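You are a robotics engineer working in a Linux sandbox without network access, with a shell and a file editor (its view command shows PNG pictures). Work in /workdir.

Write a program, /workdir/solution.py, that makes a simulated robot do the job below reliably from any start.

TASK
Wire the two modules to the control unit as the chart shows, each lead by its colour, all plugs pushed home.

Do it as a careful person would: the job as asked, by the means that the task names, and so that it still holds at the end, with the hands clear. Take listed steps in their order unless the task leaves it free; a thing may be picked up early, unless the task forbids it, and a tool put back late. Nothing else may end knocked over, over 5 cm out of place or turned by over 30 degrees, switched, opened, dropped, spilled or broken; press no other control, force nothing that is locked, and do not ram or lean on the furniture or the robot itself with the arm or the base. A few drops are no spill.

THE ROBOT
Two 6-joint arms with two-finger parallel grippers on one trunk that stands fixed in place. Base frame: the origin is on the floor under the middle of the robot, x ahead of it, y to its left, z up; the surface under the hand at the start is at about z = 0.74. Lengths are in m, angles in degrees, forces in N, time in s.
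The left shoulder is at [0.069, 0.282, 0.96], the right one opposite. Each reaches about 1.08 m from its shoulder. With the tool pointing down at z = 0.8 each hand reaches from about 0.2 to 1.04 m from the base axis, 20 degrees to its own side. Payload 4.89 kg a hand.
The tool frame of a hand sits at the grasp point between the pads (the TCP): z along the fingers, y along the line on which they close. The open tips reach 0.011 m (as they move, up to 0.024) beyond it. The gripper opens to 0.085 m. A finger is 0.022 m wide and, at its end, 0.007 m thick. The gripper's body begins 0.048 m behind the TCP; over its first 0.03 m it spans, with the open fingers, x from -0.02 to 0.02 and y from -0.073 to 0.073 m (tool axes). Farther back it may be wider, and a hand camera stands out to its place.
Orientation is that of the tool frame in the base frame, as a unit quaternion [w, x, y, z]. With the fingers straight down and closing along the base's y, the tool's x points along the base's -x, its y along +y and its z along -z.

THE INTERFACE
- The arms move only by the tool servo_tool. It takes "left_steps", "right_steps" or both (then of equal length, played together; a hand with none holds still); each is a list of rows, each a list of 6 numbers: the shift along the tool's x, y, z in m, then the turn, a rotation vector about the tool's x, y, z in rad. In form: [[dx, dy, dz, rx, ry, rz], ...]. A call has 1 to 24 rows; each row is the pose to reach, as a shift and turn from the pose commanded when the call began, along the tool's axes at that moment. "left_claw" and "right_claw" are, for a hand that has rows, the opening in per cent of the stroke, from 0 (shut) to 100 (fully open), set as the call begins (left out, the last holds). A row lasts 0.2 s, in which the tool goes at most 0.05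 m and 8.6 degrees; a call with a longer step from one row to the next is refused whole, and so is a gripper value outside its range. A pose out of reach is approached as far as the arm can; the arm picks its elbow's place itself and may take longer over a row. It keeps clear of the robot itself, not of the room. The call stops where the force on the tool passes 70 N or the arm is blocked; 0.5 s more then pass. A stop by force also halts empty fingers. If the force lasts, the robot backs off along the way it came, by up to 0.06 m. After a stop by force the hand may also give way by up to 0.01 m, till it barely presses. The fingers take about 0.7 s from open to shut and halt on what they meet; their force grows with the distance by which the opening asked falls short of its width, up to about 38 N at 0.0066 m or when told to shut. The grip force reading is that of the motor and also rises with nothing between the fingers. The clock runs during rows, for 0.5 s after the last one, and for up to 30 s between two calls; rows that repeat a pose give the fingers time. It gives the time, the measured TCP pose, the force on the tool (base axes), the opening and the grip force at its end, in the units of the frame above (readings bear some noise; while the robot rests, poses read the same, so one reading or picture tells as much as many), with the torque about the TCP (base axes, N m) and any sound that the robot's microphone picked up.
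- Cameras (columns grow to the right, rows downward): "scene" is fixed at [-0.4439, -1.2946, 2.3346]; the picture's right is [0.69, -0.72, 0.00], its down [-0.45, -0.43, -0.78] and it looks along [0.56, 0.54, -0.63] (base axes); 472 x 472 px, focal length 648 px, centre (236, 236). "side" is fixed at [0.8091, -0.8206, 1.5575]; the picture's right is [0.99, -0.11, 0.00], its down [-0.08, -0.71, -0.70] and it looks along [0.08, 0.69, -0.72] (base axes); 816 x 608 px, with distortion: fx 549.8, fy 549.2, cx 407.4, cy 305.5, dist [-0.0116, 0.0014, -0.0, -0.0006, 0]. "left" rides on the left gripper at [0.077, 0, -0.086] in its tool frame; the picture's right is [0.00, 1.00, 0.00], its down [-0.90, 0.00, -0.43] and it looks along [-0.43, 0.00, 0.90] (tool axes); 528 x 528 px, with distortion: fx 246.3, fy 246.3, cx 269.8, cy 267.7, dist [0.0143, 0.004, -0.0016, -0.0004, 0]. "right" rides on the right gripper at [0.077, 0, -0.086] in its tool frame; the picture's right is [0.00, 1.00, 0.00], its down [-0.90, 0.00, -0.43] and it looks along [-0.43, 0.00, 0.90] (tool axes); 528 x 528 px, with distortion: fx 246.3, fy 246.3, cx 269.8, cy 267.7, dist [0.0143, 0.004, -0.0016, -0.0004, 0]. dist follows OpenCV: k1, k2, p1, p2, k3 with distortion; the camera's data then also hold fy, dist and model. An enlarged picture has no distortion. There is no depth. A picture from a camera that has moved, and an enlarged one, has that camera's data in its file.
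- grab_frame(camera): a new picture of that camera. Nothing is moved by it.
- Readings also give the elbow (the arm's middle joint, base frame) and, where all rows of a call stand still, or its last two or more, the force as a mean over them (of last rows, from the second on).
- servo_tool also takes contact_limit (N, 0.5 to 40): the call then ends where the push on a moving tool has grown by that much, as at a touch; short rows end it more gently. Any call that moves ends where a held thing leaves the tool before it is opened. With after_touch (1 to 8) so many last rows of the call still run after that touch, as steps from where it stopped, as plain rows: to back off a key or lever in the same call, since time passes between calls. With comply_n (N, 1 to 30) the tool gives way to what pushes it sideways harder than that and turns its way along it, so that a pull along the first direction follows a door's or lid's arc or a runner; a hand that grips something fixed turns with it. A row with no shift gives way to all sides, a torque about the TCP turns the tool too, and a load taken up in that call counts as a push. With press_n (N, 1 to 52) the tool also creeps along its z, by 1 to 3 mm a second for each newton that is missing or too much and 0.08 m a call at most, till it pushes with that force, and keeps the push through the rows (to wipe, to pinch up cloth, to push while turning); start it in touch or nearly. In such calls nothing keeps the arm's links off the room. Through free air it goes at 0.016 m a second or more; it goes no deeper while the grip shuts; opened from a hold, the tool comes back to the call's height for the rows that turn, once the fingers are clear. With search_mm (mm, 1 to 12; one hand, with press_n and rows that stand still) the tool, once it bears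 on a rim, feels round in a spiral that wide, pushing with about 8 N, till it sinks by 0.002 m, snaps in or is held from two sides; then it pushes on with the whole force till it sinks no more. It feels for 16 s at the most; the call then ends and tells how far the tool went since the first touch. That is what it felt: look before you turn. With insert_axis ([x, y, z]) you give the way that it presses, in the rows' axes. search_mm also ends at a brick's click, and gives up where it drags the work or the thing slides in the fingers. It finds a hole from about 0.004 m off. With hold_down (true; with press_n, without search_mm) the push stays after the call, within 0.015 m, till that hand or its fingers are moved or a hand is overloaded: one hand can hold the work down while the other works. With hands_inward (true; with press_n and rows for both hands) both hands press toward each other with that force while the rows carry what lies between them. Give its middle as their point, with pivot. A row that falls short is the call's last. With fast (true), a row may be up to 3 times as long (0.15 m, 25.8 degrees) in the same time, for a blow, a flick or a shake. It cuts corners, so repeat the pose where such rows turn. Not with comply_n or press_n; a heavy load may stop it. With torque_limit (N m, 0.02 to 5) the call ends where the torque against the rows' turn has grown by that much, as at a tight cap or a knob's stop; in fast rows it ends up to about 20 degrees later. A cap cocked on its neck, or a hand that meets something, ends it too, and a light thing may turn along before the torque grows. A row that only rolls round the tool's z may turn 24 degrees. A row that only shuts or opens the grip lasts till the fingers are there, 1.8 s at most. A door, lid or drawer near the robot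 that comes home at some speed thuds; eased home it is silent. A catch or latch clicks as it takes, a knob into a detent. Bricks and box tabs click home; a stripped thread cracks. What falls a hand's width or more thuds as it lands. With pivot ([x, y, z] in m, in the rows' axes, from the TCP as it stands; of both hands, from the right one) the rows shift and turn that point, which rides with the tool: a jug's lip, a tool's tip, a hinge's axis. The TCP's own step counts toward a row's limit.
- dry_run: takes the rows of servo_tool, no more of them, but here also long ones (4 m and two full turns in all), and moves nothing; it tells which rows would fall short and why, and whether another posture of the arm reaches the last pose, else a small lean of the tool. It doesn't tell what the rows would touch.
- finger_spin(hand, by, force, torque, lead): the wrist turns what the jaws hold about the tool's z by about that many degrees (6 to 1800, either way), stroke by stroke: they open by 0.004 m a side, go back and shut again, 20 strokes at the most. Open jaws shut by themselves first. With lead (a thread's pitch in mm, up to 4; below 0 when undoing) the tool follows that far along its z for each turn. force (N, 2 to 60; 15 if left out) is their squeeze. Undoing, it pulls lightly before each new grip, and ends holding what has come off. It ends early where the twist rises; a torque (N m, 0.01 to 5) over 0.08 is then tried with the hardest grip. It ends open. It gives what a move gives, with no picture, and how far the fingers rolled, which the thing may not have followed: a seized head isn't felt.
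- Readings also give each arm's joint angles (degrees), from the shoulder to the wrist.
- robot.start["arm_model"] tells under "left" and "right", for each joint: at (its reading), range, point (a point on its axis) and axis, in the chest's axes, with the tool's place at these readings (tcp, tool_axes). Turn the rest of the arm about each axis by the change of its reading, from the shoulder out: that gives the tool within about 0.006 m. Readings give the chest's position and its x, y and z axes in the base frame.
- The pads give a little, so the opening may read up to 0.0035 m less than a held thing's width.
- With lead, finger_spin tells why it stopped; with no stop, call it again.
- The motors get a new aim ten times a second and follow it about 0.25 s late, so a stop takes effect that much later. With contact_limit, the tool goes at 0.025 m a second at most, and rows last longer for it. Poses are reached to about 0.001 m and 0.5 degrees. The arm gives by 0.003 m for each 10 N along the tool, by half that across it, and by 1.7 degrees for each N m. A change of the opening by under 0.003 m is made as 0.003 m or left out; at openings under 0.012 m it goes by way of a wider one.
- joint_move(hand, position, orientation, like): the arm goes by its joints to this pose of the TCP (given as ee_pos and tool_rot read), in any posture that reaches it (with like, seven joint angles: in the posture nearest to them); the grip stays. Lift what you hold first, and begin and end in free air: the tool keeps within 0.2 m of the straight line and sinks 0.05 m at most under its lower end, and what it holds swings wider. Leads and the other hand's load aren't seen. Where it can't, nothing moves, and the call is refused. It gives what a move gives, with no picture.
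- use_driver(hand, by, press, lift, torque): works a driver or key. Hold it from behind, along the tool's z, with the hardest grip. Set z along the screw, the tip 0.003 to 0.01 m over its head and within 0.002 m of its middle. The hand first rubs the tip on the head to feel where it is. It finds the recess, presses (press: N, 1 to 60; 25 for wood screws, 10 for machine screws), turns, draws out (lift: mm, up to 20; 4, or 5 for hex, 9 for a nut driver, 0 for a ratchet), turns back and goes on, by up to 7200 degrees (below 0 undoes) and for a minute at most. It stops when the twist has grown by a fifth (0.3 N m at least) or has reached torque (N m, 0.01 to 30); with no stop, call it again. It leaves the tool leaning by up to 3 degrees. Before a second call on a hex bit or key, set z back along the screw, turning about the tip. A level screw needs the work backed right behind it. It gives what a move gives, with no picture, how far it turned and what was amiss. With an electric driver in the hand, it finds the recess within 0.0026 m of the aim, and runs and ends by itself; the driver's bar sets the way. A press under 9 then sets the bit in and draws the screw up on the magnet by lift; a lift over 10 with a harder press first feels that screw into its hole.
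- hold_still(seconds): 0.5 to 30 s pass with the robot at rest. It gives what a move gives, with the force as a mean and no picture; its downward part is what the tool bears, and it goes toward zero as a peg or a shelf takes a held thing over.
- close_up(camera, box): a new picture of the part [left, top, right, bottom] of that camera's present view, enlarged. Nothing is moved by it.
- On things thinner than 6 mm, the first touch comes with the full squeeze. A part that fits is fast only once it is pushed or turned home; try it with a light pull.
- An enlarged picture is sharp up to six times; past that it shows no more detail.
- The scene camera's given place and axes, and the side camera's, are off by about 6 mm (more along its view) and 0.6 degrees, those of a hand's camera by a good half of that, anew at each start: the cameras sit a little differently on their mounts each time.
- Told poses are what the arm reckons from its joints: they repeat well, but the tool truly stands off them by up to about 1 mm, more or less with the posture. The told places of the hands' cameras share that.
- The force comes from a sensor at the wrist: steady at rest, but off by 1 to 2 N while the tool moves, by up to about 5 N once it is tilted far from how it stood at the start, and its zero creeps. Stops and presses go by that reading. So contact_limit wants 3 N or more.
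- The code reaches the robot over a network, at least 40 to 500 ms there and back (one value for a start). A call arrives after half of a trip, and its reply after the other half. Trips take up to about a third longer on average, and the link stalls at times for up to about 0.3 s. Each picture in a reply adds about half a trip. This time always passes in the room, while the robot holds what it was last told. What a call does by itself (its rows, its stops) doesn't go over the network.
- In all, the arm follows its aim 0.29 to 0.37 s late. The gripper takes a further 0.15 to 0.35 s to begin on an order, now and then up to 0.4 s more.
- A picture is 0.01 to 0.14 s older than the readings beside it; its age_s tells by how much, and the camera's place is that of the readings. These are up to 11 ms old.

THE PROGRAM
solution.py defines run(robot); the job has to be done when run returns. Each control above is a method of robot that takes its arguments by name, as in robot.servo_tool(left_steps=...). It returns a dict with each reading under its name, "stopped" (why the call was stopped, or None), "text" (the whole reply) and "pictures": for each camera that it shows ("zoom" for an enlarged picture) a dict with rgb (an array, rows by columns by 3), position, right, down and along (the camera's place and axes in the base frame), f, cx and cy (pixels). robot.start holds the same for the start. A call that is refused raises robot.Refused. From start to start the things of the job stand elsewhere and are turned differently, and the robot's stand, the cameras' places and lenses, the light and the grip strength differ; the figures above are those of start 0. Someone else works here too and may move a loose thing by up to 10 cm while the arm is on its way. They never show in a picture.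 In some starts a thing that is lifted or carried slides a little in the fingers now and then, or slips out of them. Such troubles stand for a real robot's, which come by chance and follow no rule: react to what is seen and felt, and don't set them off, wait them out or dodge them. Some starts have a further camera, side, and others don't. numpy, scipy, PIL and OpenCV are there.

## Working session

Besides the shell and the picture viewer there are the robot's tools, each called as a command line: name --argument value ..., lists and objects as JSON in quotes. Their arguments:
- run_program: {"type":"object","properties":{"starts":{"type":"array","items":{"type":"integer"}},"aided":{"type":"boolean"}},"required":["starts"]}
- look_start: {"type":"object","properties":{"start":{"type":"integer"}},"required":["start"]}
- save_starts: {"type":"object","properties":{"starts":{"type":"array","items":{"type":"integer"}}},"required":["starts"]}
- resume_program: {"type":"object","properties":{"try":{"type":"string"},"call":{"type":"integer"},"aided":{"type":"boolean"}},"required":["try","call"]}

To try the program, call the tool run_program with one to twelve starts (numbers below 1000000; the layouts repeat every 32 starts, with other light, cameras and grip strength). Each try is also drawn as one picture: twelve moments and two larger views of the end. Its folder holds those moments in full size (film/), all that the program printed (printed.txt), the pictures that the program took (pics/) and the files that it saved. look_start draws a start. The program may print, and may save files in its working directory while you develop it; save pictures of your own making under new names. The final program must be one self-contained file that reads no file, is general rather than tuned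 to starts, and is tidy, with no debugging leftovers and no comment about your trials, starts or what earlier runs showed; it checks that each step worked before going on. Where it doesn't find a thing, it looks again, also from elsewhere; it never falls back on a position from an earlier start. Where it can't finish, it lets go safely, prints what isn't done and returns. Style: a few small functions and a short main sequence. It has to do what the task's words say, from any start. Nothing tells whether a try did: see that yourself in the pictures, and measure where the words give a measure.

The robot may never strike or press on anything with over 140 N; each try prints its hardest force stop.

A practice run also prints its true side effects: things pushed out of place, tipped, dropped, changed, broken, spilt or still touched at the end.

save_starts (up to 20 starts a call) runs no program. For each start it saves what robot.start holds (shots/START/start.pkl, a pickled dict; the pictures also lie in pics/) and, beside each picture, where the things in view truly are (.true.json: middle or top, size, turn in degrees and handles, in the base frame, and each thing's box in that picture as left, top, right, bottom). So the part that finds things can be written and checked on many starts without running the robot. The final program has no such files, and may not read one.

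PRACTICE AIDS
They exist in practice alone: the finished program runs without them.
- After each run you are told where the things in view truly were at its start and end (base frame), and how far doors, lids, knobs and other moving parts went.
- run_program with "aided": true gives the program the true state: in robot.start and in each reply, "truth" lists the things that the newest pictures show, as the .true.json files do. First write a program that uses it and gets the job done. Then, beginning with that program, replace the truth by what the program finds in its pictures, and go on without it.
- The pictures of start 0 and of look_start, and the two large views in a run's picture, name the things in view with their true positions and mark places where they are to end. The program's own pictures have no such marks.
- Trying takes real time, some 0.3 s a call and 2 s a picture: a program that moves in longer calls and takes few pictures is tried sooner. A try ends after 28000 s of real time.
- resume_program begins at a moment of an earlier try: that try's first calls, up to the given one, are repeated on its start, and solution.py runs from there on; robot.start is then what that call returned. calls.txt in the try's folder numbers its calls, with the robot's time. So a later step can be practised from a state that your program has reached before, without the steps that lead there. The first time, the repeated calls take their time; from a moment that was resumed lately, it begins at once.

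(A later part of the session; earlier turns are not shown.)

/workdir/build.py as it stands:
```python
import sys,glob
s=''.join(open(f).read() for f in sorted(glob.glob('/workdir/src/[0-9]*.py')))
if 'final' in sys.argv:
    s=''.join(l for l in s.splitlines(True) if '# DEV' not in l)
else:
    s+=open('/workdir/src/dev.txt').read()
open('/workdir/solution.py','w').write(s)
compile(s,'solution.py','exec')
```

```bash
cd /workdir; cat src/4_job.py
```

```text
# ---------------------------------------------------------------- taking and laying plugs

def grasp(yaw, tilt, lift):
    """A tool's pose in a plug's frame. With yaw 0 or 180 it takes the sides, with 90 the body's ends."""
    lean = np.radians(abs(tilt))
    lowest = 0.0015 + lift if yaw % 180 == 0 else 0.013 - FINGER_HALF_WIDTH * np.sin(lean)
    height = lowest - BODY[2] + FINGER_TIP * np.cos(lean) + FINGER_HALF_WIDTH * np.sin(lean)
    back = -0.002 if yaw % 180 == 0 else 0
    return tool_down((back, 0, 0), yaw, tilt) @ pose((0, 0, -height / np.cos(lean)))


def upright(plug):
    """The plug's pose with the side that is uppermost as its top."""
    return max((plug @ pose(roll=roll) for roll in (0, 90, 180, 270)), key=lambda frame: frame[2, 2])


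def turn_left_to_do(end, plug):
    """By how much a plug has to turn to face the boxes without a loop in its lead."""
    return (end.side * heading(plug) + 60) % 360 - 60


def fits(bench, end, tool, opening):
    """Whether the gripper has room in that pose, beside the boxes and the other plugs."""
    points = apply(tool, gripper_points(opening))
    fingers = apply(tool, grid((-0.007, 0, 0.007), (-opening / 2 - 0.004, opening / 2 + 0.004), (0.02, 0.005, -0.01)))
    others = [apply(bench.seat(other) if other.home else other.pose, grid((-0.014, -0.007, 0, 0.008, 0.018), [0], [0]))
              for other in bench.ends if other is not end and other.hand is None and other.pose is not None]
    nearest = np.linalg.norm(fingers[:, None] - np.concatenate(others), axis=-1).min()
    return bench.gap(points) > 0.004 and points[8:, 2].min() > BENCH + 0.005 and nearest > 0.0125


def choose_grasp(bench, end, goal, plugging, lift):
    """The best hand, grasp and opening that can take a plug where it lies and bring it to the goal."""
    styles = [(0, 15), (0, 25), (0, 7), (0, 33)]
    if not plugging:
        styles += [(180, 15), (180, 0), (0, -10), (180, 28), (0, -25), (90, 15), (-90, 15), (90, 30), (-90, 30)]
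    plug = upright(end.pose)
    hands = sorted(bench.hands.values(), key=lambda hand: -hand.side * (plug[1, 3] + goal[1, 3] - 2 * bench.middle))
    for hand, (yaw, tilt) in product(hands, styles):
        hold, opening = grasp(yaw, tilt, lift), GRIP_OPENING + (0.012 if yaw % 180 else 0)
        start, finish = plug @ hold, goal @ hold
        turn = end.side * (turn_left_to_do(end, goal) - turn_left_to_do(end, plug))
        if (hand.plug is None and abs(tool_yaw(finish) - tool_yaw(start) - turn) < 90
                and all(hand.reaches(tool) for tool in (start, raised(start, 0.09), finish, raised(finish, 0.06)))
                and fits(bench, end, start, opening) and (plugging or fits(bench, end, finish, opening))):
            return hand, hold, opening
    return None


def examine(bench, hand, end, view):
    """Measures a loose plug in a close view."""
    plugs = plugs_in(bench, view, end.colour, end.pose[:3, 3], 0.06)
    twins = [other.pose for other in bench.ends
             if other is not end and other.colour == end.colour and other.loose and other.pose is not None]
    plugs = [plug for plug, _ in plugs if all(apart(plug, end.pose) < apart(plug, twin) for twin in twins)]
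    if not plugs:
        raise Retry(f"the {end} isn't where it was")
    guess = min(plugs, key=lambda plug: apart(plug, end.pose))
    flat, flat_share = fit_plug([view], end.colour, guess, LYING)
    tries = [fit_plug([view], end.colour, raised(guess, up) @ pose(roll=roll), ANYHOW)
             for up, roll in ((0, 0), (0, 90), (0.003, 30), (0.003, 60))]
    plug, shares = max(tries, key=lambda result: result[1][0])
    note("  examine", end, show(flat), np.round(flat_share, 2), [(show(p), round(s[0], 2)) for p, s in tries])  # DEV
    return flat if flat_share[0] > shares[0] - 0.05 else plug


def measure_hold(hand, end):
    """Measures how the plug sits in the fingers; returns the picture."""
    expected = hand.pose @ hand.plug
    view = hand.look(expected[:3, 3], 0.024)
    tries = [fit_plug([view], end.colour, expected, HELD, (0.003, 0.0015, 0.0008, 0.0005))]
    if tries[0][1][0] < 0.55:
        tries += [fit_plug([view], end.colour, expected @ pose((x, 0, z), pitch=pitch), HELD)
                  for x, z, pitch in product((-0.004, 0.004), (-0.003, 0.002), (-12, 12))]
    plug, shares = max(tries, key=lambda result: result[1][0])
    note("  hold", show(inverse(expected) @ plug), round(shares[0], 2), "width", hand.width)  # DEV
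    if shares[0] < 0.3:
        raise Retry(f"the {end} isn't seen in the fingers")
    hand.plug = inverse(hand.pose) @ plug
    return view


def take(bench, end, goal, plugging, lift=0.0):
    """Looks at a plug from close by and grips it, fit for that goal; returns the hand, or None if no grasp fits."""
    views = []
    for height in (0.09, 0.035, 0.035, 0.035):
        choice = choose_grasp(bench, end, goal, plugging, lift)
        if choice is None:
            return None
        hand, hold, opening = choice
        above = raised(upright(end.pose) @ hold, height)
        if views and views[-1].mount_error is hand.mount_error and np.abs(above - hand.pose)[:2].max() < 0.25:
            hand.move(above, opening=opening)
        else:
            bench.use(hand).travel(above, opening)
        views = views[-1:] + [hand.look(end.pose[:3, 3], 0.06 if height > 0.05 else 0.035)]
        if height > 0.05:
            end.pose = examine(bench, hand, end, views[0])
            continue
        plug, shares = fit_plug(views, end.colour, end.pose, ANYHOW)
        note("  second look", show(plug), np.round(shares, 2), "tilt", round(np.degrees(np.arccos(-hold[2, 2]))), "yaw", round(tool_yaw(hold)))  # DEV
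        if shares[-1] < 0.4:
            raise Retry(f"the {end} isn't where it was")
        moved, end.pose = apart(plug, end.pose), plug
        if moved < 0.003:
            break
    plug = upright(end.pose)
    if plug[2, 2] > 0.995 and plug[2, 3] < BENCH + BODY[2] + 0.002:
        plug = pose((*plug[:2, 3], BENCH + BODY[2]), heading(plug))
    tool = plug @ hold
    tool = raised(tool, max(0, BENCH + 0.001 - apply(tool, gripper_points(BODY[1] * 2))[:8, 2].min()))
    hand.move(raised(tool, 0.02), step=0.02)
    if hand.shift(tool[:3, 3] - hand.pose[:3, 3], contact_limit=4):
        hand.shift([0, 0, 0.001])
    hand.grip(0)
    hand.plug, end.hand = inverse(hand.pose) @ plug, hand
    note("  gripped", hand.name, hand.width, "off", show(inverse(plug) @ hand.pose @ inverse(hold)), hand.force)  # DEV
    if abs(hand.width - (opening - GRIP_OPENING) - 0.0168) > 0.0025:
        let_go(end)
        raise Retry(f"the fingers didn't close on the {end}")
    return hand


def let_go(end):
    """Opens the fingers where they are and lifts the hand off."""
    hand = end.hand
    end.pose, end.hand, hand.plug = hand.pose @ hand.plug, None, None
    hand.grip(max(hand.width + 0.012, 0.025))
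    hand.move(raised(hand.pose, 0.06), step=0.025)


def carry(end, *goals):
    """Moves a held plug through these poses."""
    hand = end.hand
    hand.move(*[goal @ inverse(hand.plug) for goal in goals], step=0.025)
    if hand.width < 0.012:
        raise Retry(f"the {end} slipped out")


def lay(end, goal):
    """Carries a held plug low over the bench and sets it down."""
    hand = end.hand
    carry(end, raised(hand.pose @ hand.plug, 0.025), raised(goal, 0.025), raised(goal, 0.008))
    hand.shift([0, 0, -0.008], contact_limit=4)
    let_go(end)


def segment_distance(points, start, finish):
    along = np.clip((points - start) @ (finish - start) / max((finish - start) @ (finish - start), 1e-9), 0, 1)
    return np.linalg.norm(points - start - along[:, None] * (finish - start), axis=1)


def crowding(bench, end, places):
    """A cost for laying a plug at these places (x, y) near other loose plugs and long leads, or the bench's edge."""
    cost = 4 * np.maximum(bench.edge + 0.04 - places[:, 0], 0)
    for other in bench.ends:
        if other is not end and other.loose and other.pose is not None:
            cost += 4 * np.maximum(0.045 - np.linalg.norm(places - other.pose[:2, 3], axis=1), 0)
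            if other.side == LEFT and other.other.loose and other.other is not end and other.colour in ("blue", "orange"):
                cost += 4 * np.maximum(0.03 - segment_distance(places, other.pose[:2, 3], other.other.pose[:2, 3]), 0)
    return cost


def relocate(bench, end, places, costs, yaw, lift=0.0):
    """Lays a plug at the cheapest of these places (x, y) to which a hand can bring it."""
    for index in np.argsort(costs)[:60:5]:
        goal = pose((*places[index], BENCH + BODY[2]), yaw)
        if choose_grasp(bench, end, goal, False, lift) and take(bench, end, goal, False, lift):
            note("  lay", end, show(goal))  # DEV
            lay(end, goal)
            return
    raise Retry(f"no hand can get at the {end}")


def set_down(bench, end):
    """Frees the hand that holds, or has lost, this plug."""
    hand = end.hand
    if hand is None:
        return
    plug = hand.pose @ hand.plug
    try:
        if hand.width > 0.012 and plug[2, 3] > BENCH + 0.015:
            x = min(plug[0, 3], bench.face(plug[1, 3] - 0.05, plug[1, 3] + 0.05) - 0.075)
            carry(end, placed(plug, (x, *plug[1:3, 3])))
            hand.shift([0, 0, BENCH + BODY[2] - plug[2, 3]], contact_limit=4)
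    except Retry as trouble:
        print(trouble)
    let_go(end)


# ---------------------------------------------------------------- clearing the front of the boxes

def obstruction(bench, end, places):
    """A cost for a long lead's plug at these places (x, y), which leads plugged in earlier would cover."""
    depth = bench.boxes["A" if end.side == LEFT else "B"][0, 3] - places[:, 0]
    outward = end.side * (places[:, 1] - bench.middle)
    return 3 * np.maximum(0.12 - depth, 0) + 1.5 * np.maximum(0.27 - outward, 0) + crowding(bench, end, places)


def clear_front(bench):
    """Lays the long leads' plugs where the other leads will neither cover nor meet them."""
    ends = [end for lead in bench.leads[len(SHORT_LEADS):] for end in lead]
    moves = dict.fromkeys(ends, 0)
    survey(bench, bench.ends)
    for _ in range(12):
        options = []
        for end in ends:
            if end.pose is not None and moves[end] < 3:
                here = end.pose[None, :2, 3]
                places = here + grid(np.arange(-0.2, 0.041, 0.005), end.side * np.arange(-0.0, 0.21, 0.01))
                costs = obstruction(bench, end, places) + 0.3 * np.linalg.norm(places - here, axis=1)
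                gain = obstruction(bench, end, here)[0] - costs.min()
                if gain > 0.04:
                    options.append((end.side * (here[0, 1] - bench.middle), end, places, costs))
        if not options:
            return
        _, end, places, costs = min(options, key=lambda option: option[0])
        note("clear", end, show(end.pose))  # DEV
        moves[end] += 1
        try:
            relocate(bench, end, places, costs, 90 * end.side, 0.004 * (moves[end] > 1))
        except Retry as trouble:
            print(trouble)
            set_down(bench, end)
        survey(bench, ends)


# ---------------------------------------------------------------- plugging in

def make_ready(bench, end, lift):
    """Lays a plug so that a hand can take it the right way for its socket."""
    plug, seat = upright(end.pose), bench.seat(end)
    turn = turn_left_to_do(end, plug)
    y = np.clip(plug[1, 3], seat[1, 3] - 0.36, seat[1, 3] + 0.36)
    y = np.clip(y, bench.middle - 0.36, bench.middle + 0.36)
    wish = np.array([min(plug[0, 3], bench.face(y - 0.1, y + 0.1) - 0.08), y])
    wish[0] = max(wish[0], bench.face(y - 0.1, y + 0.1) - 0.13)
    places = wish + grid(np.arange(-0.04, 0.001, 0.01), np.arange(-0.08, 0.081, 0.01))
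    costs = np.linalg.norm(places - wish, axis=1) + crowding(bench, end, places)
    if not end.other.loose:
        costs += 3 * np.maximum(np.linalg.norm(places - bench.seat(end.other)[:2, 3], axis=1) - apart(plug, bench.seat(end.other)), 0)
    note("make_ready", end, show(plug), "turn", round(turn))  # DEV
    relocate(bench, end, places, costs, end.side * np.clip(turn, 0, 80 if end.other.loose else 45), lift)


def fetch(bench, end, lift=0.0):
    """Gets a plug into a hand, held the right way for its socket."""
    for _ in range(3):
        if turn_left_to_do(end, upright(end.pose)) < 135 and take(bench, end, bench.seat(end), True, lift):
            return
        make_ready(bench, end, lift)
        survey(bench, [end])
    raise Retry(f"the {end} can't be taken the right way")


def look_at_box(bench, hand, end):
    """The pose of an end's box as this hand sees it now."""
    box = bench.boxes[end.box]
    view = hand.look(apply(box, (0, 0.5 * LABELS[end.box][end.socket][0], SOCKET_HEIGHT)), 0.11)
    seen, share = fit_box(view, end.box, box)
    note("  box", end.box, show(inverse(box) @ seen), round(share, 2))  # DEV
    if share < 0.12:
        seen = search_box(hand.look(), end.box, box[1, 3])
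        if seen is None:
            raise Retry(f"box {end.box} isn't where it was")
    bench.boxes[end.box] = placed(seen, (*seen[:2, 3], BENCH))
    return seen


def bring_to_socket(bench, end):
    """Carries a held plug to just before its socket; returns the plug's pose when home, as the hand sees it."""
    hand, plug = end.hand, end.hand.pose @ end.hand.plug
    over = bench.seat(end) @ pose((-0.045, -0.02 * end.side, 0.06))
    x = bench.face(plug[1, 3], over[1, 3]) - 0.065
    lifted = placed(plug, (*plug[:2, 3], max(plug[2, 3], over[2, 3] - 0.02)))
    carry(end, lifted, placed(lifted, (min(x, plug[0, 3]), *lifted[1:3, 3])),
          placed(over, (min(x, over[0, 3]), *over[1:3, 3])), over)
    measure_hold(hand, end)
    seat = end.seat(look_at_box(bench, hand, end))
    before = seat @ pose((-NOSE[end.colour] - 0.014, 0, 0))
    carry(end, raised(before, 0.05), before)
    return seat


def line_up(end, seat):
    """Sets a held plug's nose just before its socket."""
    hand = end.hand
    goal = seat @ pose((-NOSE[end.colour] - 0.004, 0, 0))
    carry(end, goal @ pose((-0.004, 0, 0)))
    measure_hold(hand, end)
    for _ in range(4):
        carry(end, goal)
        off = untwist(inverse(goal) @ hand.pose @ hand.plug)
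        if np.abs(off[1:3]).max() < 0.0004:
            break
    note("  lined up", np.round(off * 1000, 1))  # DEV


def push_home(end, seat):
    """Pushes a lined-up plug in till it snaps; a box that slides is followed to the rail. Tells if it snapped."""
    hand, axis, zero = end.hand, seat[:3, 0], end.hand.force

    def way_to_go():
        return (seat[:3, 3] - (hand.pose @ hand.plug)[:3, 3]) @ axis

    hand.shift(axis * (way_to_go() - 0.003), contact_limit=8)
    for _ in range(45):
        force = hand.force - zero
        push = -force @ axis
        note("    push", round(way_to_go() * 1000, 1), np.round(force, 1), hand.snapped, hand.width)  # DEV
        if hand.snapped:
            hand.shift(axis * 0.0015)
            return True
        if push > 52 or (push > 14 and way_to_go() > NOSE[end.colour] - 0.0025) or hand.width < 0.012:
            break
        if hand.shift(axis * 0.002 + 0.0001 * (force + push * axis)):
            break
    return False


def is_home(bench, hand, end):
    """Whether a look shows the plug flush in its socket."""
    seat = end.seat(look_at_box(bench, hand, end))
    plug, shares = fit_plug([hand.look(seat[:3, 3], 0.035)], end.colour, seat, (0.004, 0.0005, 0.0005, 0.02, 0.02, 0.02))
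    note("  is_home", end, show(inverse(seat) @ plug), round(shares[0], 2))  # DEV
    return shares[0] > 0.25 and (inverse(seat) @ plug)[0, 3] > -0.002


def plug_in(bench, end):
    """Puts a held plug into its socket and lets go of it."""
    hand = end.hand
    seat = bring_to_socket(bench, end)
    for _ in range(3):
        line_up(end, seat)
        if push_home(end, seat):
            break
        hand.shift(-0.02 * seat[:3, 0])
    else:
        raise Retry(f"the {end} didn't snap in")
    hand.shift(-0.002 * seat[:3, 0], opening=0.029)
    let_go(end)
    end.home = True
    is_home(bench, hand, end)  # DEV


def connect(bench, end):
    """Gets one end of a lead home, with fresh looks and tries as needed."""
    for attempt in range(6):
        note("== connect", end, attempt)  # DEV
        try:
            if end.hand is None:
                if end not in survey(bench, [end]):
                    raise Retry(f"the {end} isn't seen")
                fetch(bench, end, 0.004 * (attempt % 2))
            plug_in(bench, end)
            return
        except Retry as trouble:
            print(trouble)
            set_down(bench, end)


def match_blue_ends(bench, end):
    """Tugs at a held blue plug to see which of the far plugs hangs on its lead."""
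    far = [other for other in bench.ends if other.colour == "blue" and other.side != end.side and other.loose]
    for _ in range(4 * (len(far) > 1)):
        survey(bench, far)
        before = [other.pose for other in far]
        plug = end.hand.pose @ end.hand.plug
        carry(end, pose((0, 0.03 * end.side, 0)) @ placed(plug, (*plug[:2, 3], BENCH + 0.014)))
        survey(bench, far)
        ways = [apart(old, other.pose) for old, other in zip(before, far)]
        note("  tug", np.round(ways, 4))  # DEV
        if max(ways) > 0.008 and max(ways) > 3 * min(ways):
            if far[int(np.argmax(ways))] is not end.other:
                far[0].pose, far[1].pose = far[1].pose, far[0].pose
            return
    if len(far) > 1:
        raise Retry("the blue leads can't be told apart")


def wire_long_lead(bench, lead):
    """Takes both ends of a long lead, so that neither strays, and plugs in the inner one first."""
    first, second = sorted(lead, key=lambda end: abs(bench.seat(end)[1, 3] - bench.middle))
    for attempt in range(4):
        note("== long lead", first, attempt)  # DEV
        try:
            survey(bench, lead)
            fetch(bench, first, 0.004 * (attempt % 2))
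            if first.colour == "blue":
                match_blue_ends(bench, first)
            fetch(bench, second, 0.004 * (attempt % 2))
            break
        except Retry as trouble:
            print(trouble)
            set_down(bench, second)
            set_down(bench, first)
    connect(bench, first)
    connect(bench, second)


def wire_short_lead(bench, lead):
    """Brings a short lead round from beside its module, outer plug first, with the other trailing."""
    first, second = sorted(lead, key=lambda end: abs(bench.seat(end)[1, 3] - bench.middle))
    survey(bench, lead)
    if abs(first.pose[1, 3] - bench.middle) < abs(second.pose[1, 3] - bench.middle):
        first.pose, second.pose = second.pose, first.pose
    connect(bench, first)
    connect(bench, second)


def run(robot):
    bench = Bench(robot)
    DEV["bench"] = bench  # DEV
    find_boxes(bench)
    clear_front(bench)
    for lead in bench.leads[:len(SHORT_LEADS)]:
        wire_short_lead(bench, lead)
    for lead in bench.leads[len(SHORT_LEADS):]:
        wire_long_lead(bench, lead)
    for hand in bench.hands.values():
        hand.park()
    for end in bench.ends:
        if not end.home:
            print(f"Not done: the {end} isn't home.")
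```

```bash
cd /workdir; python3 build.py
```

```text
(no output)
```

run_program --starts '[0]'

```text
start 0: the program ran to its end; ended at 1853 s after 952 calls; force stops 0; side effects: none; picture: runs/008_start0/film.png
truly, at the start (base frame, m): red lead middle [0.912, 0.479, 0.744]; red plug middle [0.811, 0.463, 0.748], turned 119.0 degrees; red plug middle [0.846, 0.402, 0.748], turned 119.0 degrees; blue lead middle [0.81, 0.064, 0.743]; blue plug middle [0.79, 0.349, 0.748], turned 2.0 degrees; blue plug middle [0.847, -0.22, 0.748], turned -170.0 degrees; black lead middle [0.97, -0.521, 0.744]; black plug middle [0.917, -0.434, 0.748], turned 52.0 degrees; black plug middle [0.873, -0.489, 0.748], turned 52.0 degrees; blue lead middle [0.71, 0.032, 0.743]; blue plug middle [0.751, 0.316, 0.748], turned -10.0 degrees; blue plug middle [0.671, -0.252, 0.748], turned 172.0 degrees; orange lead middle [0.794, -0.091, 0.743]; orange plug middle [0.761, 0.191, 0.748], turned 3.0 degrees; orange plug middle [0.84, -0.372, 0.748], turned -170.0 degrees; first string module middle [0.925, 0.222, 0.786], turned -88.0 degrees
truly, at the end (base frame, m): red lead middle [0.746, 0.114, 0.769]; red plug middle [0.855, 0.05, 0.783], turned -92.0 degrees; red plug middle [0.813, 0.197, 0.783], turned -87.0 degrees; blue lead middle [0.725, 0.039, 0.759]; blue plug middle [0.814, 0.242, 0.783], turned -88.0 degrees; blue plug middle [0.857, -0.15, 0.783], turned -90.0 degrees; black lead middle [0.797, -0.237, 0.755]; black plug middle [0.855, -0.286, 0.783], turned -90.0 degrees; black plug middle [0.842, -0.317, 0.748], turned -171.0 degrees; blue lead middle [0.701, 0.128, 0.76]; blue plug middle [0.813, 0.287, 0.784], turned -88.0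 degrees; blue plug middle [0.857, 0.0, 0.783], turned -90.0 degrees; orange lead middle [0.697, -0.054, 0.75]; orange plug middle [0.614, 0.215, 0.748], turned 22.0 degrees; orange plug middle [0.855, -0.241, 0.783], turned -90.0 degrees
the orange plug for A - isn't seen
the orange plug for A - isn't seen
the orange plug for A - isn't seen
the orange plug for A - isn't seen
Not done: the black plug for unit - isn't home.
Not done: the orange plug for A - isn't home. #952 real time 2237
```

```bash
cd /workdir; cut -c1-260 runs/008_start0/log.txt | grep -v "push " | head -150
```

```text
#3   search_box unit [870.8 -8.0 738.0|-1 0 0] 0.97
#3   search_box A [824.8 213.6 740.6|1 0 0] 0.97
#5   search_box A [827.7 213.0 740.9|1 0 0] 0.98
#7   search_box A [824.7 212.2 740.0|1 0 0] 1.0
#9   search_box A [820.9 213.3 739.5|1 0 0] 0.98
#11   search_box unit [867.8 -6.0 739.9|-1 0 0] 1.0
#14   search_box B [869.5 -215.2 734.6|-0 0 0] 0.96
#16   search_box B [867.1 -216.1 736.2|-0 0 0] 0.99
#18   search_box B [867.3 -214.7 736.6|-0 0 0] 0.97
#20   search_box B [871.3 -214.8 735.2|-0 0 0] 0.94
#22   search_box unit [868.2 2.3 736.2|-0 0 0] 0.99
#22 calibrated [0.96 0.99 1.   0.49 1.   1.   1.   1.  ] {unit: [870.4 0.2 740.0|0 0 0], A: [824.6 219.3 740.0|2 0 0], B: [870.1 -217.2 740.0|0 0 0]} [array([ 8.8,  0.6,  0.4,  1.7, -6.4, -3.3]), array([ -1.8,   4. ,  -1.3,  -0.8,  -1.4, -10.4])]
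#33 survey 4 edge 0.598 {blue: [([670.8 -250.2 746.5|-98 -1 3], 0.94), ([791.7 348.9 746.9|91 0 -2], 0.94), ([752.5 316.4 745.6|78 2 -4], 0.95), ([845.0 -215.5 747.5|-82 -2 3], 0.78)], red: [([844.3 401.3 747.7|-150 1 3], 0.92), ([809.8 463.1 746.1|-151 -1 1],
#33 clear orange plug for A - [761.1 191.3 747.3|93 -2 -2]
#35   examine orange plug for A - [759.0 192.6 749.5|93 0 -3] [0.86] [([758.9 192.6 749.6|93 0 -3], 0.86), ([759.0 192.6 749.6|93 0 92], 0.85), ([758.9 192.7 750.1|93 -1 27], 0.78), ([758.7 192.6 750.0|93 0 91], 0.83)]
#37   second look [758.7 192.6 750.1|93 -0 -4] [0.86 0.69] tilt 15 yaw -90
#40   gripped left 0.0295 off [-0.3 -0.0 0.3|0 -0 0] [0.6 0.4 0.5]
#40   lay orange plug for A - [701.1 271.3 748.0|90 0 0]
#53 survey 3 edge 0.598 {blue: [([671.1 -250.3 746.8|-97 0 3], 0.95), ([791.3 348.7 747.4|90 2 -2], 0.94), ([752.4 316.4 745.7|79 -1 -4], 0.95), ([844.8 -215.4 747.3|-82 -2 2], 0.79)], orange: [([703.9 272.2 747.9|93 -0 -3], 0.94), ([822.6 -281.8 747.0|-78 -2 
#53 clear blue plug for B IN [844.8 -215.4 747.3|-82 -2 2]
#55   examine blue plug for B IN [846.0 -218.7 749.5|-80 -0 3] [0.86] [([846.0 -218.7 749.6|-80 -0 3], 0.86), ([845.8 -218.8 749.9|-80 -0 89], 0.85), ([845.9 -218.7 749.7|-80 -0 3], 0.86), ([845.9 -218.9 750.2|-81 -3 58], 0.76)]
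#57   second look [846.0 -218.7 749.5|-80 0 3] [0.86 0.85] tilt 15 yaw 90
#60   gripped right 0.03 off [0.4 0.0 0.5|0 -0 0] [-0.1  1.2  2.1]
#60   lay blue plug for B IN [749.8 -275.4 748.0|-90 0 0]
#73 survey 3 edge 0.598 {blue: [([752.4 -274.4 746.7|-89 3 1], 0.97), ([670.9 -249.9 746.6|-97 1 3], 0.95), ([793.7 294.3 747.1|88 -0 -2], 0.95), ([752.1 316.3 746.1|78 3 -3], 0.95)], orange: [([704.1 272.2 746.9|92 3 -5], 1.0), ([822.7 -281.6 746.7|-78 -3 4],
#73 clear orange plug for B + [822.7 -281.6 746.7|-78 -3 4]
#75   examine orange plug for B + [823.7 -284.6 749.5|-77 -0 3] [0.85] [([823.7 -284.6 749.5|-77 -0 3], 0.85), ([823.6 -284.6 749.6|-77 -0 89], 0.85), ([823.6 -284.6 749.6|-77 -0 4], 0.85), ([823.7 -284.7 749.9|-78 -3 59], 0.76)]
#77   second look [823.9 -284.6 749.1|-77 0 3] [0.85 0.85] tilt 15 yaw 90
#80   gripped right 0.03 off [0.5 0.2 0.3|0 -0 0] [-0.1  1.1  0.7]
#80   lay orange plug for B + [747.7 -321.6 748.0|-90 0 0]
#90 survey 2 edge 0.598 {blue: [([671.1 -250.4 746.3|-97 -0 3], 0.95), ([751.8 -274.4 747.7|-85 0 0], 0.61), ([793.4 293.9 747.9|88 1 -1], 0.95), ([752.5 316.3 745.6|78 2 -3], 0.95)], orange: [([748.6 -322.2 746.9|-98 5 12], 0.95), ([705.2 244.7 747.0|100 -1 -
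#90 clear blue plug for B IN [751.8 -274.4 747.7|-85 0 0]
the blue plug for B IN isn't where it was
#99 survey 2 edge 0.598 {blue: [([671.1 -250.2 746.6|-97 0 3], 0.95), ([751.5 -274.3 748.6|-85 0 -1], 0.61), ([794.0 293.8 747.0|89 -0 0], 0.95), ([752.3 316.1 746.1|78 1 -4], 0.95)], orange: [([748.6 -322.0 746.9|-98 6 12], 0.98), ([705.3 244.3 747.0|99 -0 -4
#99 clear blue plug for B IN [751.5 -274.3 748.6|-85 0 -1]
the blue plug for B IN isn't where it was
#123 survey 7 edge 0.598 {blue: [([670.7 -250.3 746.7|-97 -2 3], 0.94), ([793.7 293.7 747.3|88 1 0], 0.94), ([752.4 316.0 745.7|78 2 -4], 0.95), ([750.4 -273.0 748.3|-88 -1 1], 0.59)], red: [([844.5 401.5 747.0|-150 2 3], 0.94), ([809.9 463.3 746.0|-151 -2 1],
#123 clear blue plug for A OUT [793.7 293.7 747.3|88 1 0]
#126   examine blue plug for A OUT [791.3 294.5 749.4|88 -0 -2] [0.87] [([791.2 294.5 749.5|88 -0 -2], 0.87), ([791.0 294.5 749.7|89 -1 92], 0.78), ([791.0 294.5 750.3|88 -1 30], 0.77), ([791.0 294.5 749.9|88 0 92], 0.85)]
#128   second look [791.2 294.5 749.4|88 0 -2] [0.87 0.85] tilt 15 yaw -90
#131   gripped left 0.03 off [-0.1 0.1 0.2|0 0 -0] [ 0.3 -0.1  0.4]
#131   lay blue plug for A OUT [698.7 303.7 748.0|90 0 0]
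#159 survey failed {blue: [([670.8 -250.0 747.0|-97 2 4], 0.95), ([753.8 -260.4 748.2|-84 -0 -2], 0.58), ([697.7 305.9 747.9|95 9 4], 0.95), ([752.3 316.1 745.6|78 2 -3], 0.95)], red: [([844.4 401.0 746.6|-150 2 3], 0.94), ([810.0 463.1 746.1|-151 1 1], 0.94)]
#159 clear orange plug for A - [705.4 244.1 746.7|100 -1 -3]
the orange plug for A - isn't where it was
#185 survey failed {blue: [([670.9 -250.2 746.1|-97 1 3], 0.95), ([714.4 28.9 747.9|83 -1 -10], 0.38), ([753.5 -260.6 748.6|-84 1 -2], 0.56), ([752.4 316.2 745.4|78 2 -3], 0.95), ([697.6 305.8 748.5|95 10 4], 0.95)], red: [([844.4 401.3 746.5|-150 2 3], 0.98),
#185 clear orange plug for A - [705.4 244.1 746.7|100 -1 -3]
the orange plug for A - isn't where it was
#211 survey failed {blue: [([671.1 -250.1 746.2|-97 -0 3], 0.95), ([713.9 19.8 747.9|-96 -0 7], 0.43), ([753.6 -260.3 748.5|-84 1 -2], 0.56), ([752.6 316.2 745.6|79 1 -4], 0.95), ([697.9 305.9 747.8|95 9 4], 0.95)], red: [([844.4 401.3 746.7|-150 3 3], 0.98), 
#211 clear blue plug for A IN [752.6 316.2 745.6|79 1 -4]
#213   examine blue plug for A IN [749.5 315.0 749.0|80 0 -0] [0.95] [([749.4 314.9 749.2|80 1 -1], 0.95), ([748.4 311.8 753.7|80 5 91], 0.8), ([749.4 314.9 749.1|80 1 -0], 0.95), ([748.6 311.1 754.5|80 -23 83], 0.68)]
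#215   second look [749.5 314.4 750.0|80 1 -0] [0.58 0.95] tilt 15 yaw 0
#218   gripped left 0.0168 off [-0.1 0.6 0.2|0 0 0] [0.3 0.2 0.2]
#218   lay blue plug for A IN [702.6 356.2 748.0|90 0 0]
#246 survey failed {blue: [([676.7 -210.4 747.2|-97 -1 3], 0.91), ([753.8 -260.5 748.6|-85 0 -3], 0.58), ([692.2 306.1 747.6|97 8 2], 0.77), ([703.1 359.9 746.3|92 2 -4], 0.95), ([713.4 169.0 748.0|91 -2 -2], 0.45), ([715.1 57.6 747.9|-94 -1 4], 0.48)], red: [
#246 clear blue plug for unit LINK [676.7 -210.4 747.2|-97 -1 3]
#249   examine blue plug for unit LINK [677.2 -210.1 748.7|-97 0 -0] [0.95] [([677.2 -210.0 748.8|-97 1 -0], 0.95), ([677.5 -204.7 755.9|-97 3 89], 0.79), ([677.6 -210.4 747.7|-97 -9 5], 0.77), ([677.4 -205.7 754.2|-98 -4 88], 0.79)]
#251   second look [677.3 -209.8 749.2|-97 -2 -1] [0.92 0.87] tilt 15 yaw 0
#254   gripped right 0.0168 off [0.5 0.2 -0.0|0 0 -0] [0.4 0.2 0.1]
#254   lay blue plug for unit LINK [676.7 -270.4 748.0|-90 0 0]
#282 survey failed {blue: [([676.8 -270.9 746.4|-89 2 3], 1.0), ([754.1 -262.3 747.6|-84 0 -3], 0.55), ([715.2 300.5 746.1|87 -2 -7], 0.86), ([690.6 303.3 746.5|95 9 -1], 0.95)], red: [([844.3 400.9 746.6|-150 2 3], 0.98), ([810.0 463.1 746.0|-150 1 1], 0.95)]
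#282 clear blue plug for A IN [715.2 300.5 746.1|87 -2 -7]
#284   examine blue plug for A IN [712.1 300.0 749.4|88 -0 -1] [0.72] [([712.1 300.0 749.4|88 -0 -1], 0.72), ([712.1 300.0 749.4|89 -0 95], 0.71), ([712.1 299.9 749.6|88 -0 16], 0.67), ([723.1 299.0 739.9|96 -10 57], 0.59)]
#286   second look [711.9 300.0 749.8|89 -0 -4] [0.72 0.69] tilt 15 yaw -90
#289   gripped left 0.03 off [0.2 0.2 -0.4|-0 -0 0] [1.5 0.5 0.2]
#289   lay blue plug for A IN [680.2 350.5 748.0|90 0 0]
#317 survey failed {blue: [([679.9 -215.4 746.9|-94 -1 4], 0.93), ([704.8 47.2 747.7|-91 1 8], 0.43), ([754.3 -260.4 747.6|-83 0 -2], 0.56), ([679.2 304.8 746.8|96 7 1], 0.95), ([689.9 354.5 746.8|97 2 -4], 0.95)], red: [([844.6 401.1 747.2|-150 2 3], 0.98), (
#317 clear blue plug for unit LINK [679.9 -215.4 746.9|-94 -1 4]
#320   examine blue plug for unit LINK [680.5 -215.5 748.5|-94 0 -0] [0.97] [([680.5 -215.5 748.6|-94 0 -0], 0.97), ([680.4 -210.0 756.2|-94 2 89], 0.77), ([680.9 -215.8 747.8|-94 -9 5], 0.74), ([680.4 -214.4 749.5|-95 -15 86], 0.7)]
#322   second look [680.5 -215.6 748.0|-94 -6 -1] [0.94 0.75] tilt 15 yaw 0
#325   gripped right 0.0168 off [0.0 -0.5 -0.3|0 0 0] [ 0.2  0.4 -0.5]
#325   lay blue plug for unit LINK [679.9 -275.4 748.0|-90 0 0]
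#347 survey 6 edge 0.598 {blue: [([678.8 -276.2 746.1|-89 1 4], 1.0), ([758.3 -282.9 748.2|-87 -0 -2], 0.52), ([695.6 296.0 746.0|83 0 -4], 0.98), ([667.5 274.1 747.5|91 6 1], 0.98), ([678.6 105.5 748.0|-81 0 1], 0.44)], red: [([844.5 401.1 746.6|-150 3 3], 0.
#351 survey 2 edge 0.598 {blue: [([695.6 296.1 745.8|83 -1 -4], 1.0), ([667.3 274.1 746.8|91 7 1], 0.98), ([678.4 105.1 748.0|99 -1 -1], 0.38)], red: [([844.6 401.2 747.0|-150 2 3], 0.98), ([810.1 463.1 746.1|-151 -1 1], 0.94)], black: [([968.9 691.5 748.1|-1 
#351 == connect red plug for unit + 0
#355 survey 2 edge 0.598 {blue: [([695.8 296.1 745.4|83 1 -3], 0.98), ([667.5 274.0 747.7|91 7 1], 0.98), ([678.8 103.7 747.7|-80 1 1], 0.45)], red: [([844.5 401.3 746.8|-150 3 3], 0.94), ([810.2 463.3 746.8|-150 1 1], 0.94)], black: [([967.5 656.4 748.0|0 2 -
#355 make_ready red plug for unit + [810.2 463.3 746.8|-150 1 1] turn 150
#357   examine red plug for unit + [809.8 463.3 749.1|-151 -1 -0] [0.84] [([809.6 463.3 749.5|-151 -2 -0], 0.84), ([805.8 461.7 756.9|-151 -18 90], 0.66), ([809.9 462.8 748.6|-151 5 6], 0.72), ([809.7 463.3 748.5|-150 15 85], 0.53)]
#359   second look [809.1 463.1 750.5|-152 -3 0] [0.84 0.81] tilt 15 yaw 180
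#362   gripped left 0.0168 off [0.0 -0.0 -0.1|-0 -0 0] [0.9 0.7 0.1]
#362   lay red plug for unit + [741.9 361.0 748.0|-80 0 0]
#369 survey 1 edge 0.598 {blue: [([695.9 295.7 746.0|83 0 -3], 0.98), ([667.6 273.8 747.5|91 7 1], 0.98), ([678.8 104.8 747.9|-81 0 1], 0.44)], red: [([742.2 363.8 747.5|-83 -1 4], 0.84)]}
#371   examine red plug for unit + [741.5 363.6 748.8|-83 -0 1] [0.97] [([741.5 363.9 749.3|-83 1 1], 0.97), ([741.1 369.3 755.9|-83 -2 92], 0.74), ([741.5 363.4 748.3|-83 -2 1], 0.94), ([740.7 367.7 753.7|-83 -17 85], 0.73)]
#373   second look [741.6 363.9 749.3|-82 1 1] [0.71 0.65] tilt 15 yaw 0
#376   gripped left 0.0168 off [0.0 0.4 0.0|-0 0 -0] [1.1 0.  0.6]
#378   hold [3.5 1.7 -0.4|-1 -3 -0] 0.47 width 0.0173
#379   box unit [-1.0 -0.4 1.5|-0 0 0] 0.5
#382   hold [-0.1 -0.7 -0.2|-0 -0 -0] 0.58 width 0.0173
#386   lined up [ 0.  -0.2 -0.9  2.1  2.4  3.2]
#395   box unit [-0.2 0.5 1.4|-0 0 0] 0.76
#396   is_home red plug for unit + [-0.4 -0.1 0.5|0 1 1] 0.97
#396 == connect red plug for A + 0
#408 survey 5 edge 0.598 {blue: [([666.7 274.1 748.1|92 8 1], 0.98), ([695.5 296.0 746.3|82 0 -3], 0.98), ([678.4 107.7 747.6|-83 1 1], 0.44), ([678.8 -276.0 746.5|-88 2 3], 1.0), ([758.4 -282.7 748.3|-87 -0 -0], 0.52)], red: [([740.6 196.7 749.6|63 1 -4], 0.9
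#411   examine red plug for A + [740.3 196.9 749.4|62 2 -0] [0.95] [([740.1 196.7 749.8|62 3 -0], 0.95), ([737.9 193.5 755.4|63 8 91], 0.8), ([740.2 196.7 749.6|62 3 -0], 0.95), ([738.2 193.2 755.1|62 -22 83], 0.68)]
#413   second look [740.0 196.4 750.3|62 3 -0] [0.95 0.95] tilt 15 yaw 0
#416   gripped left 0.0173 off [0.0 0.1 -0.6|-0 -0 0] [-0.5  0.5  0.1]
#418   hold [1.5 1.1 -1.3|-0 -3 -0] 0.48 width 0.0173
#419   box A [0.9 0.5 1.1|0 0 0] 0.49
#422   hold [-0.3 -0.1 0.0|-0 0 0] 0.52 width 0.0173
#423   lined up [-0.4  0.3 -0.1  7.3  2.4  3.1]
#436   box A [-0.7 0.1 1.2|-0 0 0] 0.77
#437   is_home red plug for A + [-0.5 -0.0 0.8|0 1 1] 0.95
#442 survey 2 edge 0.598 {blue: [([695.9 295.9 745.6|82 1 -3], 0.98), ([666.7 274.1 747.7|92 6 0], 0.98), ([676.7 126.2 748.1|98 -0 -9], 0.45), ([679.2 102.0 748.0|99 -0 -2], 0.4)], black: [([966.8 691.4 748.3|-1 -1 -1], 0.38), ([961.9 656.4 748.0|-1 1 -1], 0.
#442 == connect black plug for unit - 0
#446 survey 2 edge 0.598 {blue: [([695.8 295.7 745.8|82 0 -4], 0.98), ([666.8 274.1 747.3|92 6 1], 0.98)], black: [([966.9 656.4 748.0|-1 -1 0], 0.36), ([974.2 685.2 748.1|89 -0 0], 0.36)]}
#446 make_ready black plug for unit - [974.2 685.2 748.1|89 -0 0] turn 89
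no hand can get at the black plug for unit -
#446 == connect black plug for unit - 1
#450 survey 2 edge 0.598 {blue: [([666.7 273.9 747.1|92 6 1], 0.98), ([695.8 295.7 745.6|82 0 -3], 0.98), ([676.5 123.8 748.1|99 0 -5], 0.43)], black: [([969.3 691.5 748.2|-0 -0 0], 0.36), ([968.3 656.2 748.1|-2 -1 1], 0.36)]}
the black plug for unit - isn't where it was
#452 == connect black plug for unit - 2
#457 survey 2 edge 0.598 {blue: [([696.1 296.1 745.3|82 -0 -3], 0.98), ([666.8 274.2 747.2|92 8 1], 0.98), ([676.2 131.0 748.2|101 -0 -6], 0.43)], black: [([968.2 691.5 748.2|-0 1 -1], 0.36), ([966.9 656.4 748.1|-1 -1 -0], 0.36)]}
the black plug for unit - isn't where it was
#459 == connect black plug for unit - 3
#464 survey 2 edge 0.598 {blue: [([695.9 295.9 745.8|82 0 -3], 0.98), ([666.9 274.2 747.1|92 6 1], 0.98), ([676.6 127.8 748.2|100 0 -7], 0.45)], black: [([967.7 691.7 748.0|-1 -1 -0], 0.39)]}
the black plug for unit - isn't where it was
#466 == connect black plug for unit - 4
#471 survey 2 edge 0.598 {blue: [([666.8 274.0 747.2|92 6 1], 0.98), ([695.9 295.8 745.5|83 0 -3], 0.98), ([676.6 127.7 748.2|100 0 -7], 0.45), ([679.4 99.7 748.0|99 -1 -4], 0.41)], black: [([966.6 691.6 748.2|-0 -1 -0], 0.39), ([968.0 656.3 748.1|-0 0 -1], 0.
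the black plug for unit - isn't where it was
#473 == connect black plug for unit - 5
#478 survey 2 edge 0.598 {blue: [([666.5 273.9 748.2|92 7 0], 0.98), ([695.6 295.7 746.2|82 1 -3], 0.98), ([676.1 131.2 748.1|101 -0 -7], 0.45)], black: [([966.7 691.6 748.1|-1 -1 -1], 0.36), ([967.9 656.4 748.1|-0 0 -0], 0.36)]}
the black plug for unit - isn't where it was
#480 == connect black plug for B - 0
#485 survey 2 edge 0.598 {blue: [([696.0 295.7 745.4|83 -1 -3], 0.98), ([666.6 273.9 748.2|92 6 1], 0.98), ([676.6 121.8 748.1|99 1 -3], 0.38), ([679.4 97.6 748.3|100 0 -1], 0.35)], black: [([974.4 685.1 748.2|89 1 2], 0.36), ([968.6 656.3 748.1|0 1 -1], 0.36)
#485 make_ready black plug for B - [968.6 656.3 748.1|0 1 -1] turn 0
no hand can get at the black plug for B -
#485 == connect black plug for B - 1
#489 survey 2 edge 0.598 {blue: [([695.9 295.9 745.5|82 1 -3], 0.98), ([666.7 274.2 747.6|92 6 0], 0.98)], black: [([969.7 656.3 748.0|-1 -0 -0], 0.36)]}
#489 make_ready black plug for B - [969.7 656.3 748.0|-1 -0 -0] turn 1
no hand can get at the black plug for B -
#489 == connect black plug for B - 2
#502 survey 6 edge 0.598 {blue: [([695.9 295.6 745.6|82 -0 -3], 0.98), ([666.9 274.0 746.4|92 5 2], 0.98), ([676.4 129.6 748.2|100 0 -7], 0.43), ([678.6 -275.9 746.8|-89 1 4], 1.0), ([758.7 -282.8 747.3|-87 -0 -2], 0.52)], orange: [([755.2 -336.5 747.5|-99 5 1
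#502 make_ready black plug for B - [916.3 -432.1 747.8|144 -3 -1] turn 216
#504   examine black plug for B - [917.0 -433.4 747.0|142 1 -0] [0.92] [([917.1 -433.4 746.9|142 1 -0], 0.92), ([914.1 -431.5 754.6|142 -19 90], 0.69), ([916.7 -433.3 747.5|142 1 1], 0.9), ([913.9 -430.8 753.8|142 19 86], 0.74)]
#506   second look [916.0 -432.8 748.8|142 10 1] [0.72 0.62] tilt 15 yaw 180
#509   gripped right 0.0173 off [0.2 0.4 0.7|0 0 0] [0.6 1.7 2.6]
#509   lay black plug for B - [789.4 -368.7 748.0|-80 0 0]
#517 survey 1 edge 0.598 {blue: [([679.1 -276.4 746.3|-88 1 4], 1.0), ([758.8 -283.1 747.9|-87 -1 0], 0.52)], orange: [([755.6 -337.1 747.6|-98 7 1], 0.91)], black: [([783.4 -393.6 747.2|-118 2 4], 0.91)]}
#520   examine black plug for B - [781.6 -393.4 747.3|-119 -1 0] [0.88] [([781.5 -393.5 747.1|-119 -3 0], 0.86), ([783.1 -389.9 753.0|-120 5 90], 0.71), ([781.5 -393.6 746.8|-119 -4 0], 0.86), ([783.0 -390.3 752.1|-120 -14 89], 0.68)]
#522   second look [781.7 -393.5 747.1|-120 -13 -0] [0.73 0.52] tilt 15 yaw 0
#525   gripped right 0.0173 off [0.7 0.4 2.9|0 0 0] [ 0.9 -1.3  0.9]
#528   hold [3.0 0.8 -1.0|0 10 0] 0.65 width 0.0173
#529   box B [0.1 0.5 1.1|0 0 0] 0.38
#532   hold [-0.1 -0.1 0.6|0 -0 0] 0.5 width 0.0173
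#534   lined up [ 0.3 -0.1  0.2  3.   1.   5.2]
#546   box B [-0.4 -0.5 0.9|0 0 0] 0.77
#547   is_home black plug for B - [-0.1 0.2 0.3|-0 1 0] 0.65
#547 == long lead orange plug for A - 0
#571 survey failed {blue: [([678.9 -276.2 746.3|-88 1 3], 1.0), ([758.6 -283.1 748.0|-87 0 -2], 0.52), ([666.7 274.1 748.2|92 6 1], 0.97), ([696.0 295.9 745.4|83 -0 -4], 1.0), ([676.6 127.2 748.2|99 0 -6], 0.45), ([681.7 91.9 748.0|-80 -0 0], 0.41)], orange: [
the orange plug for A - isn't where it was
```

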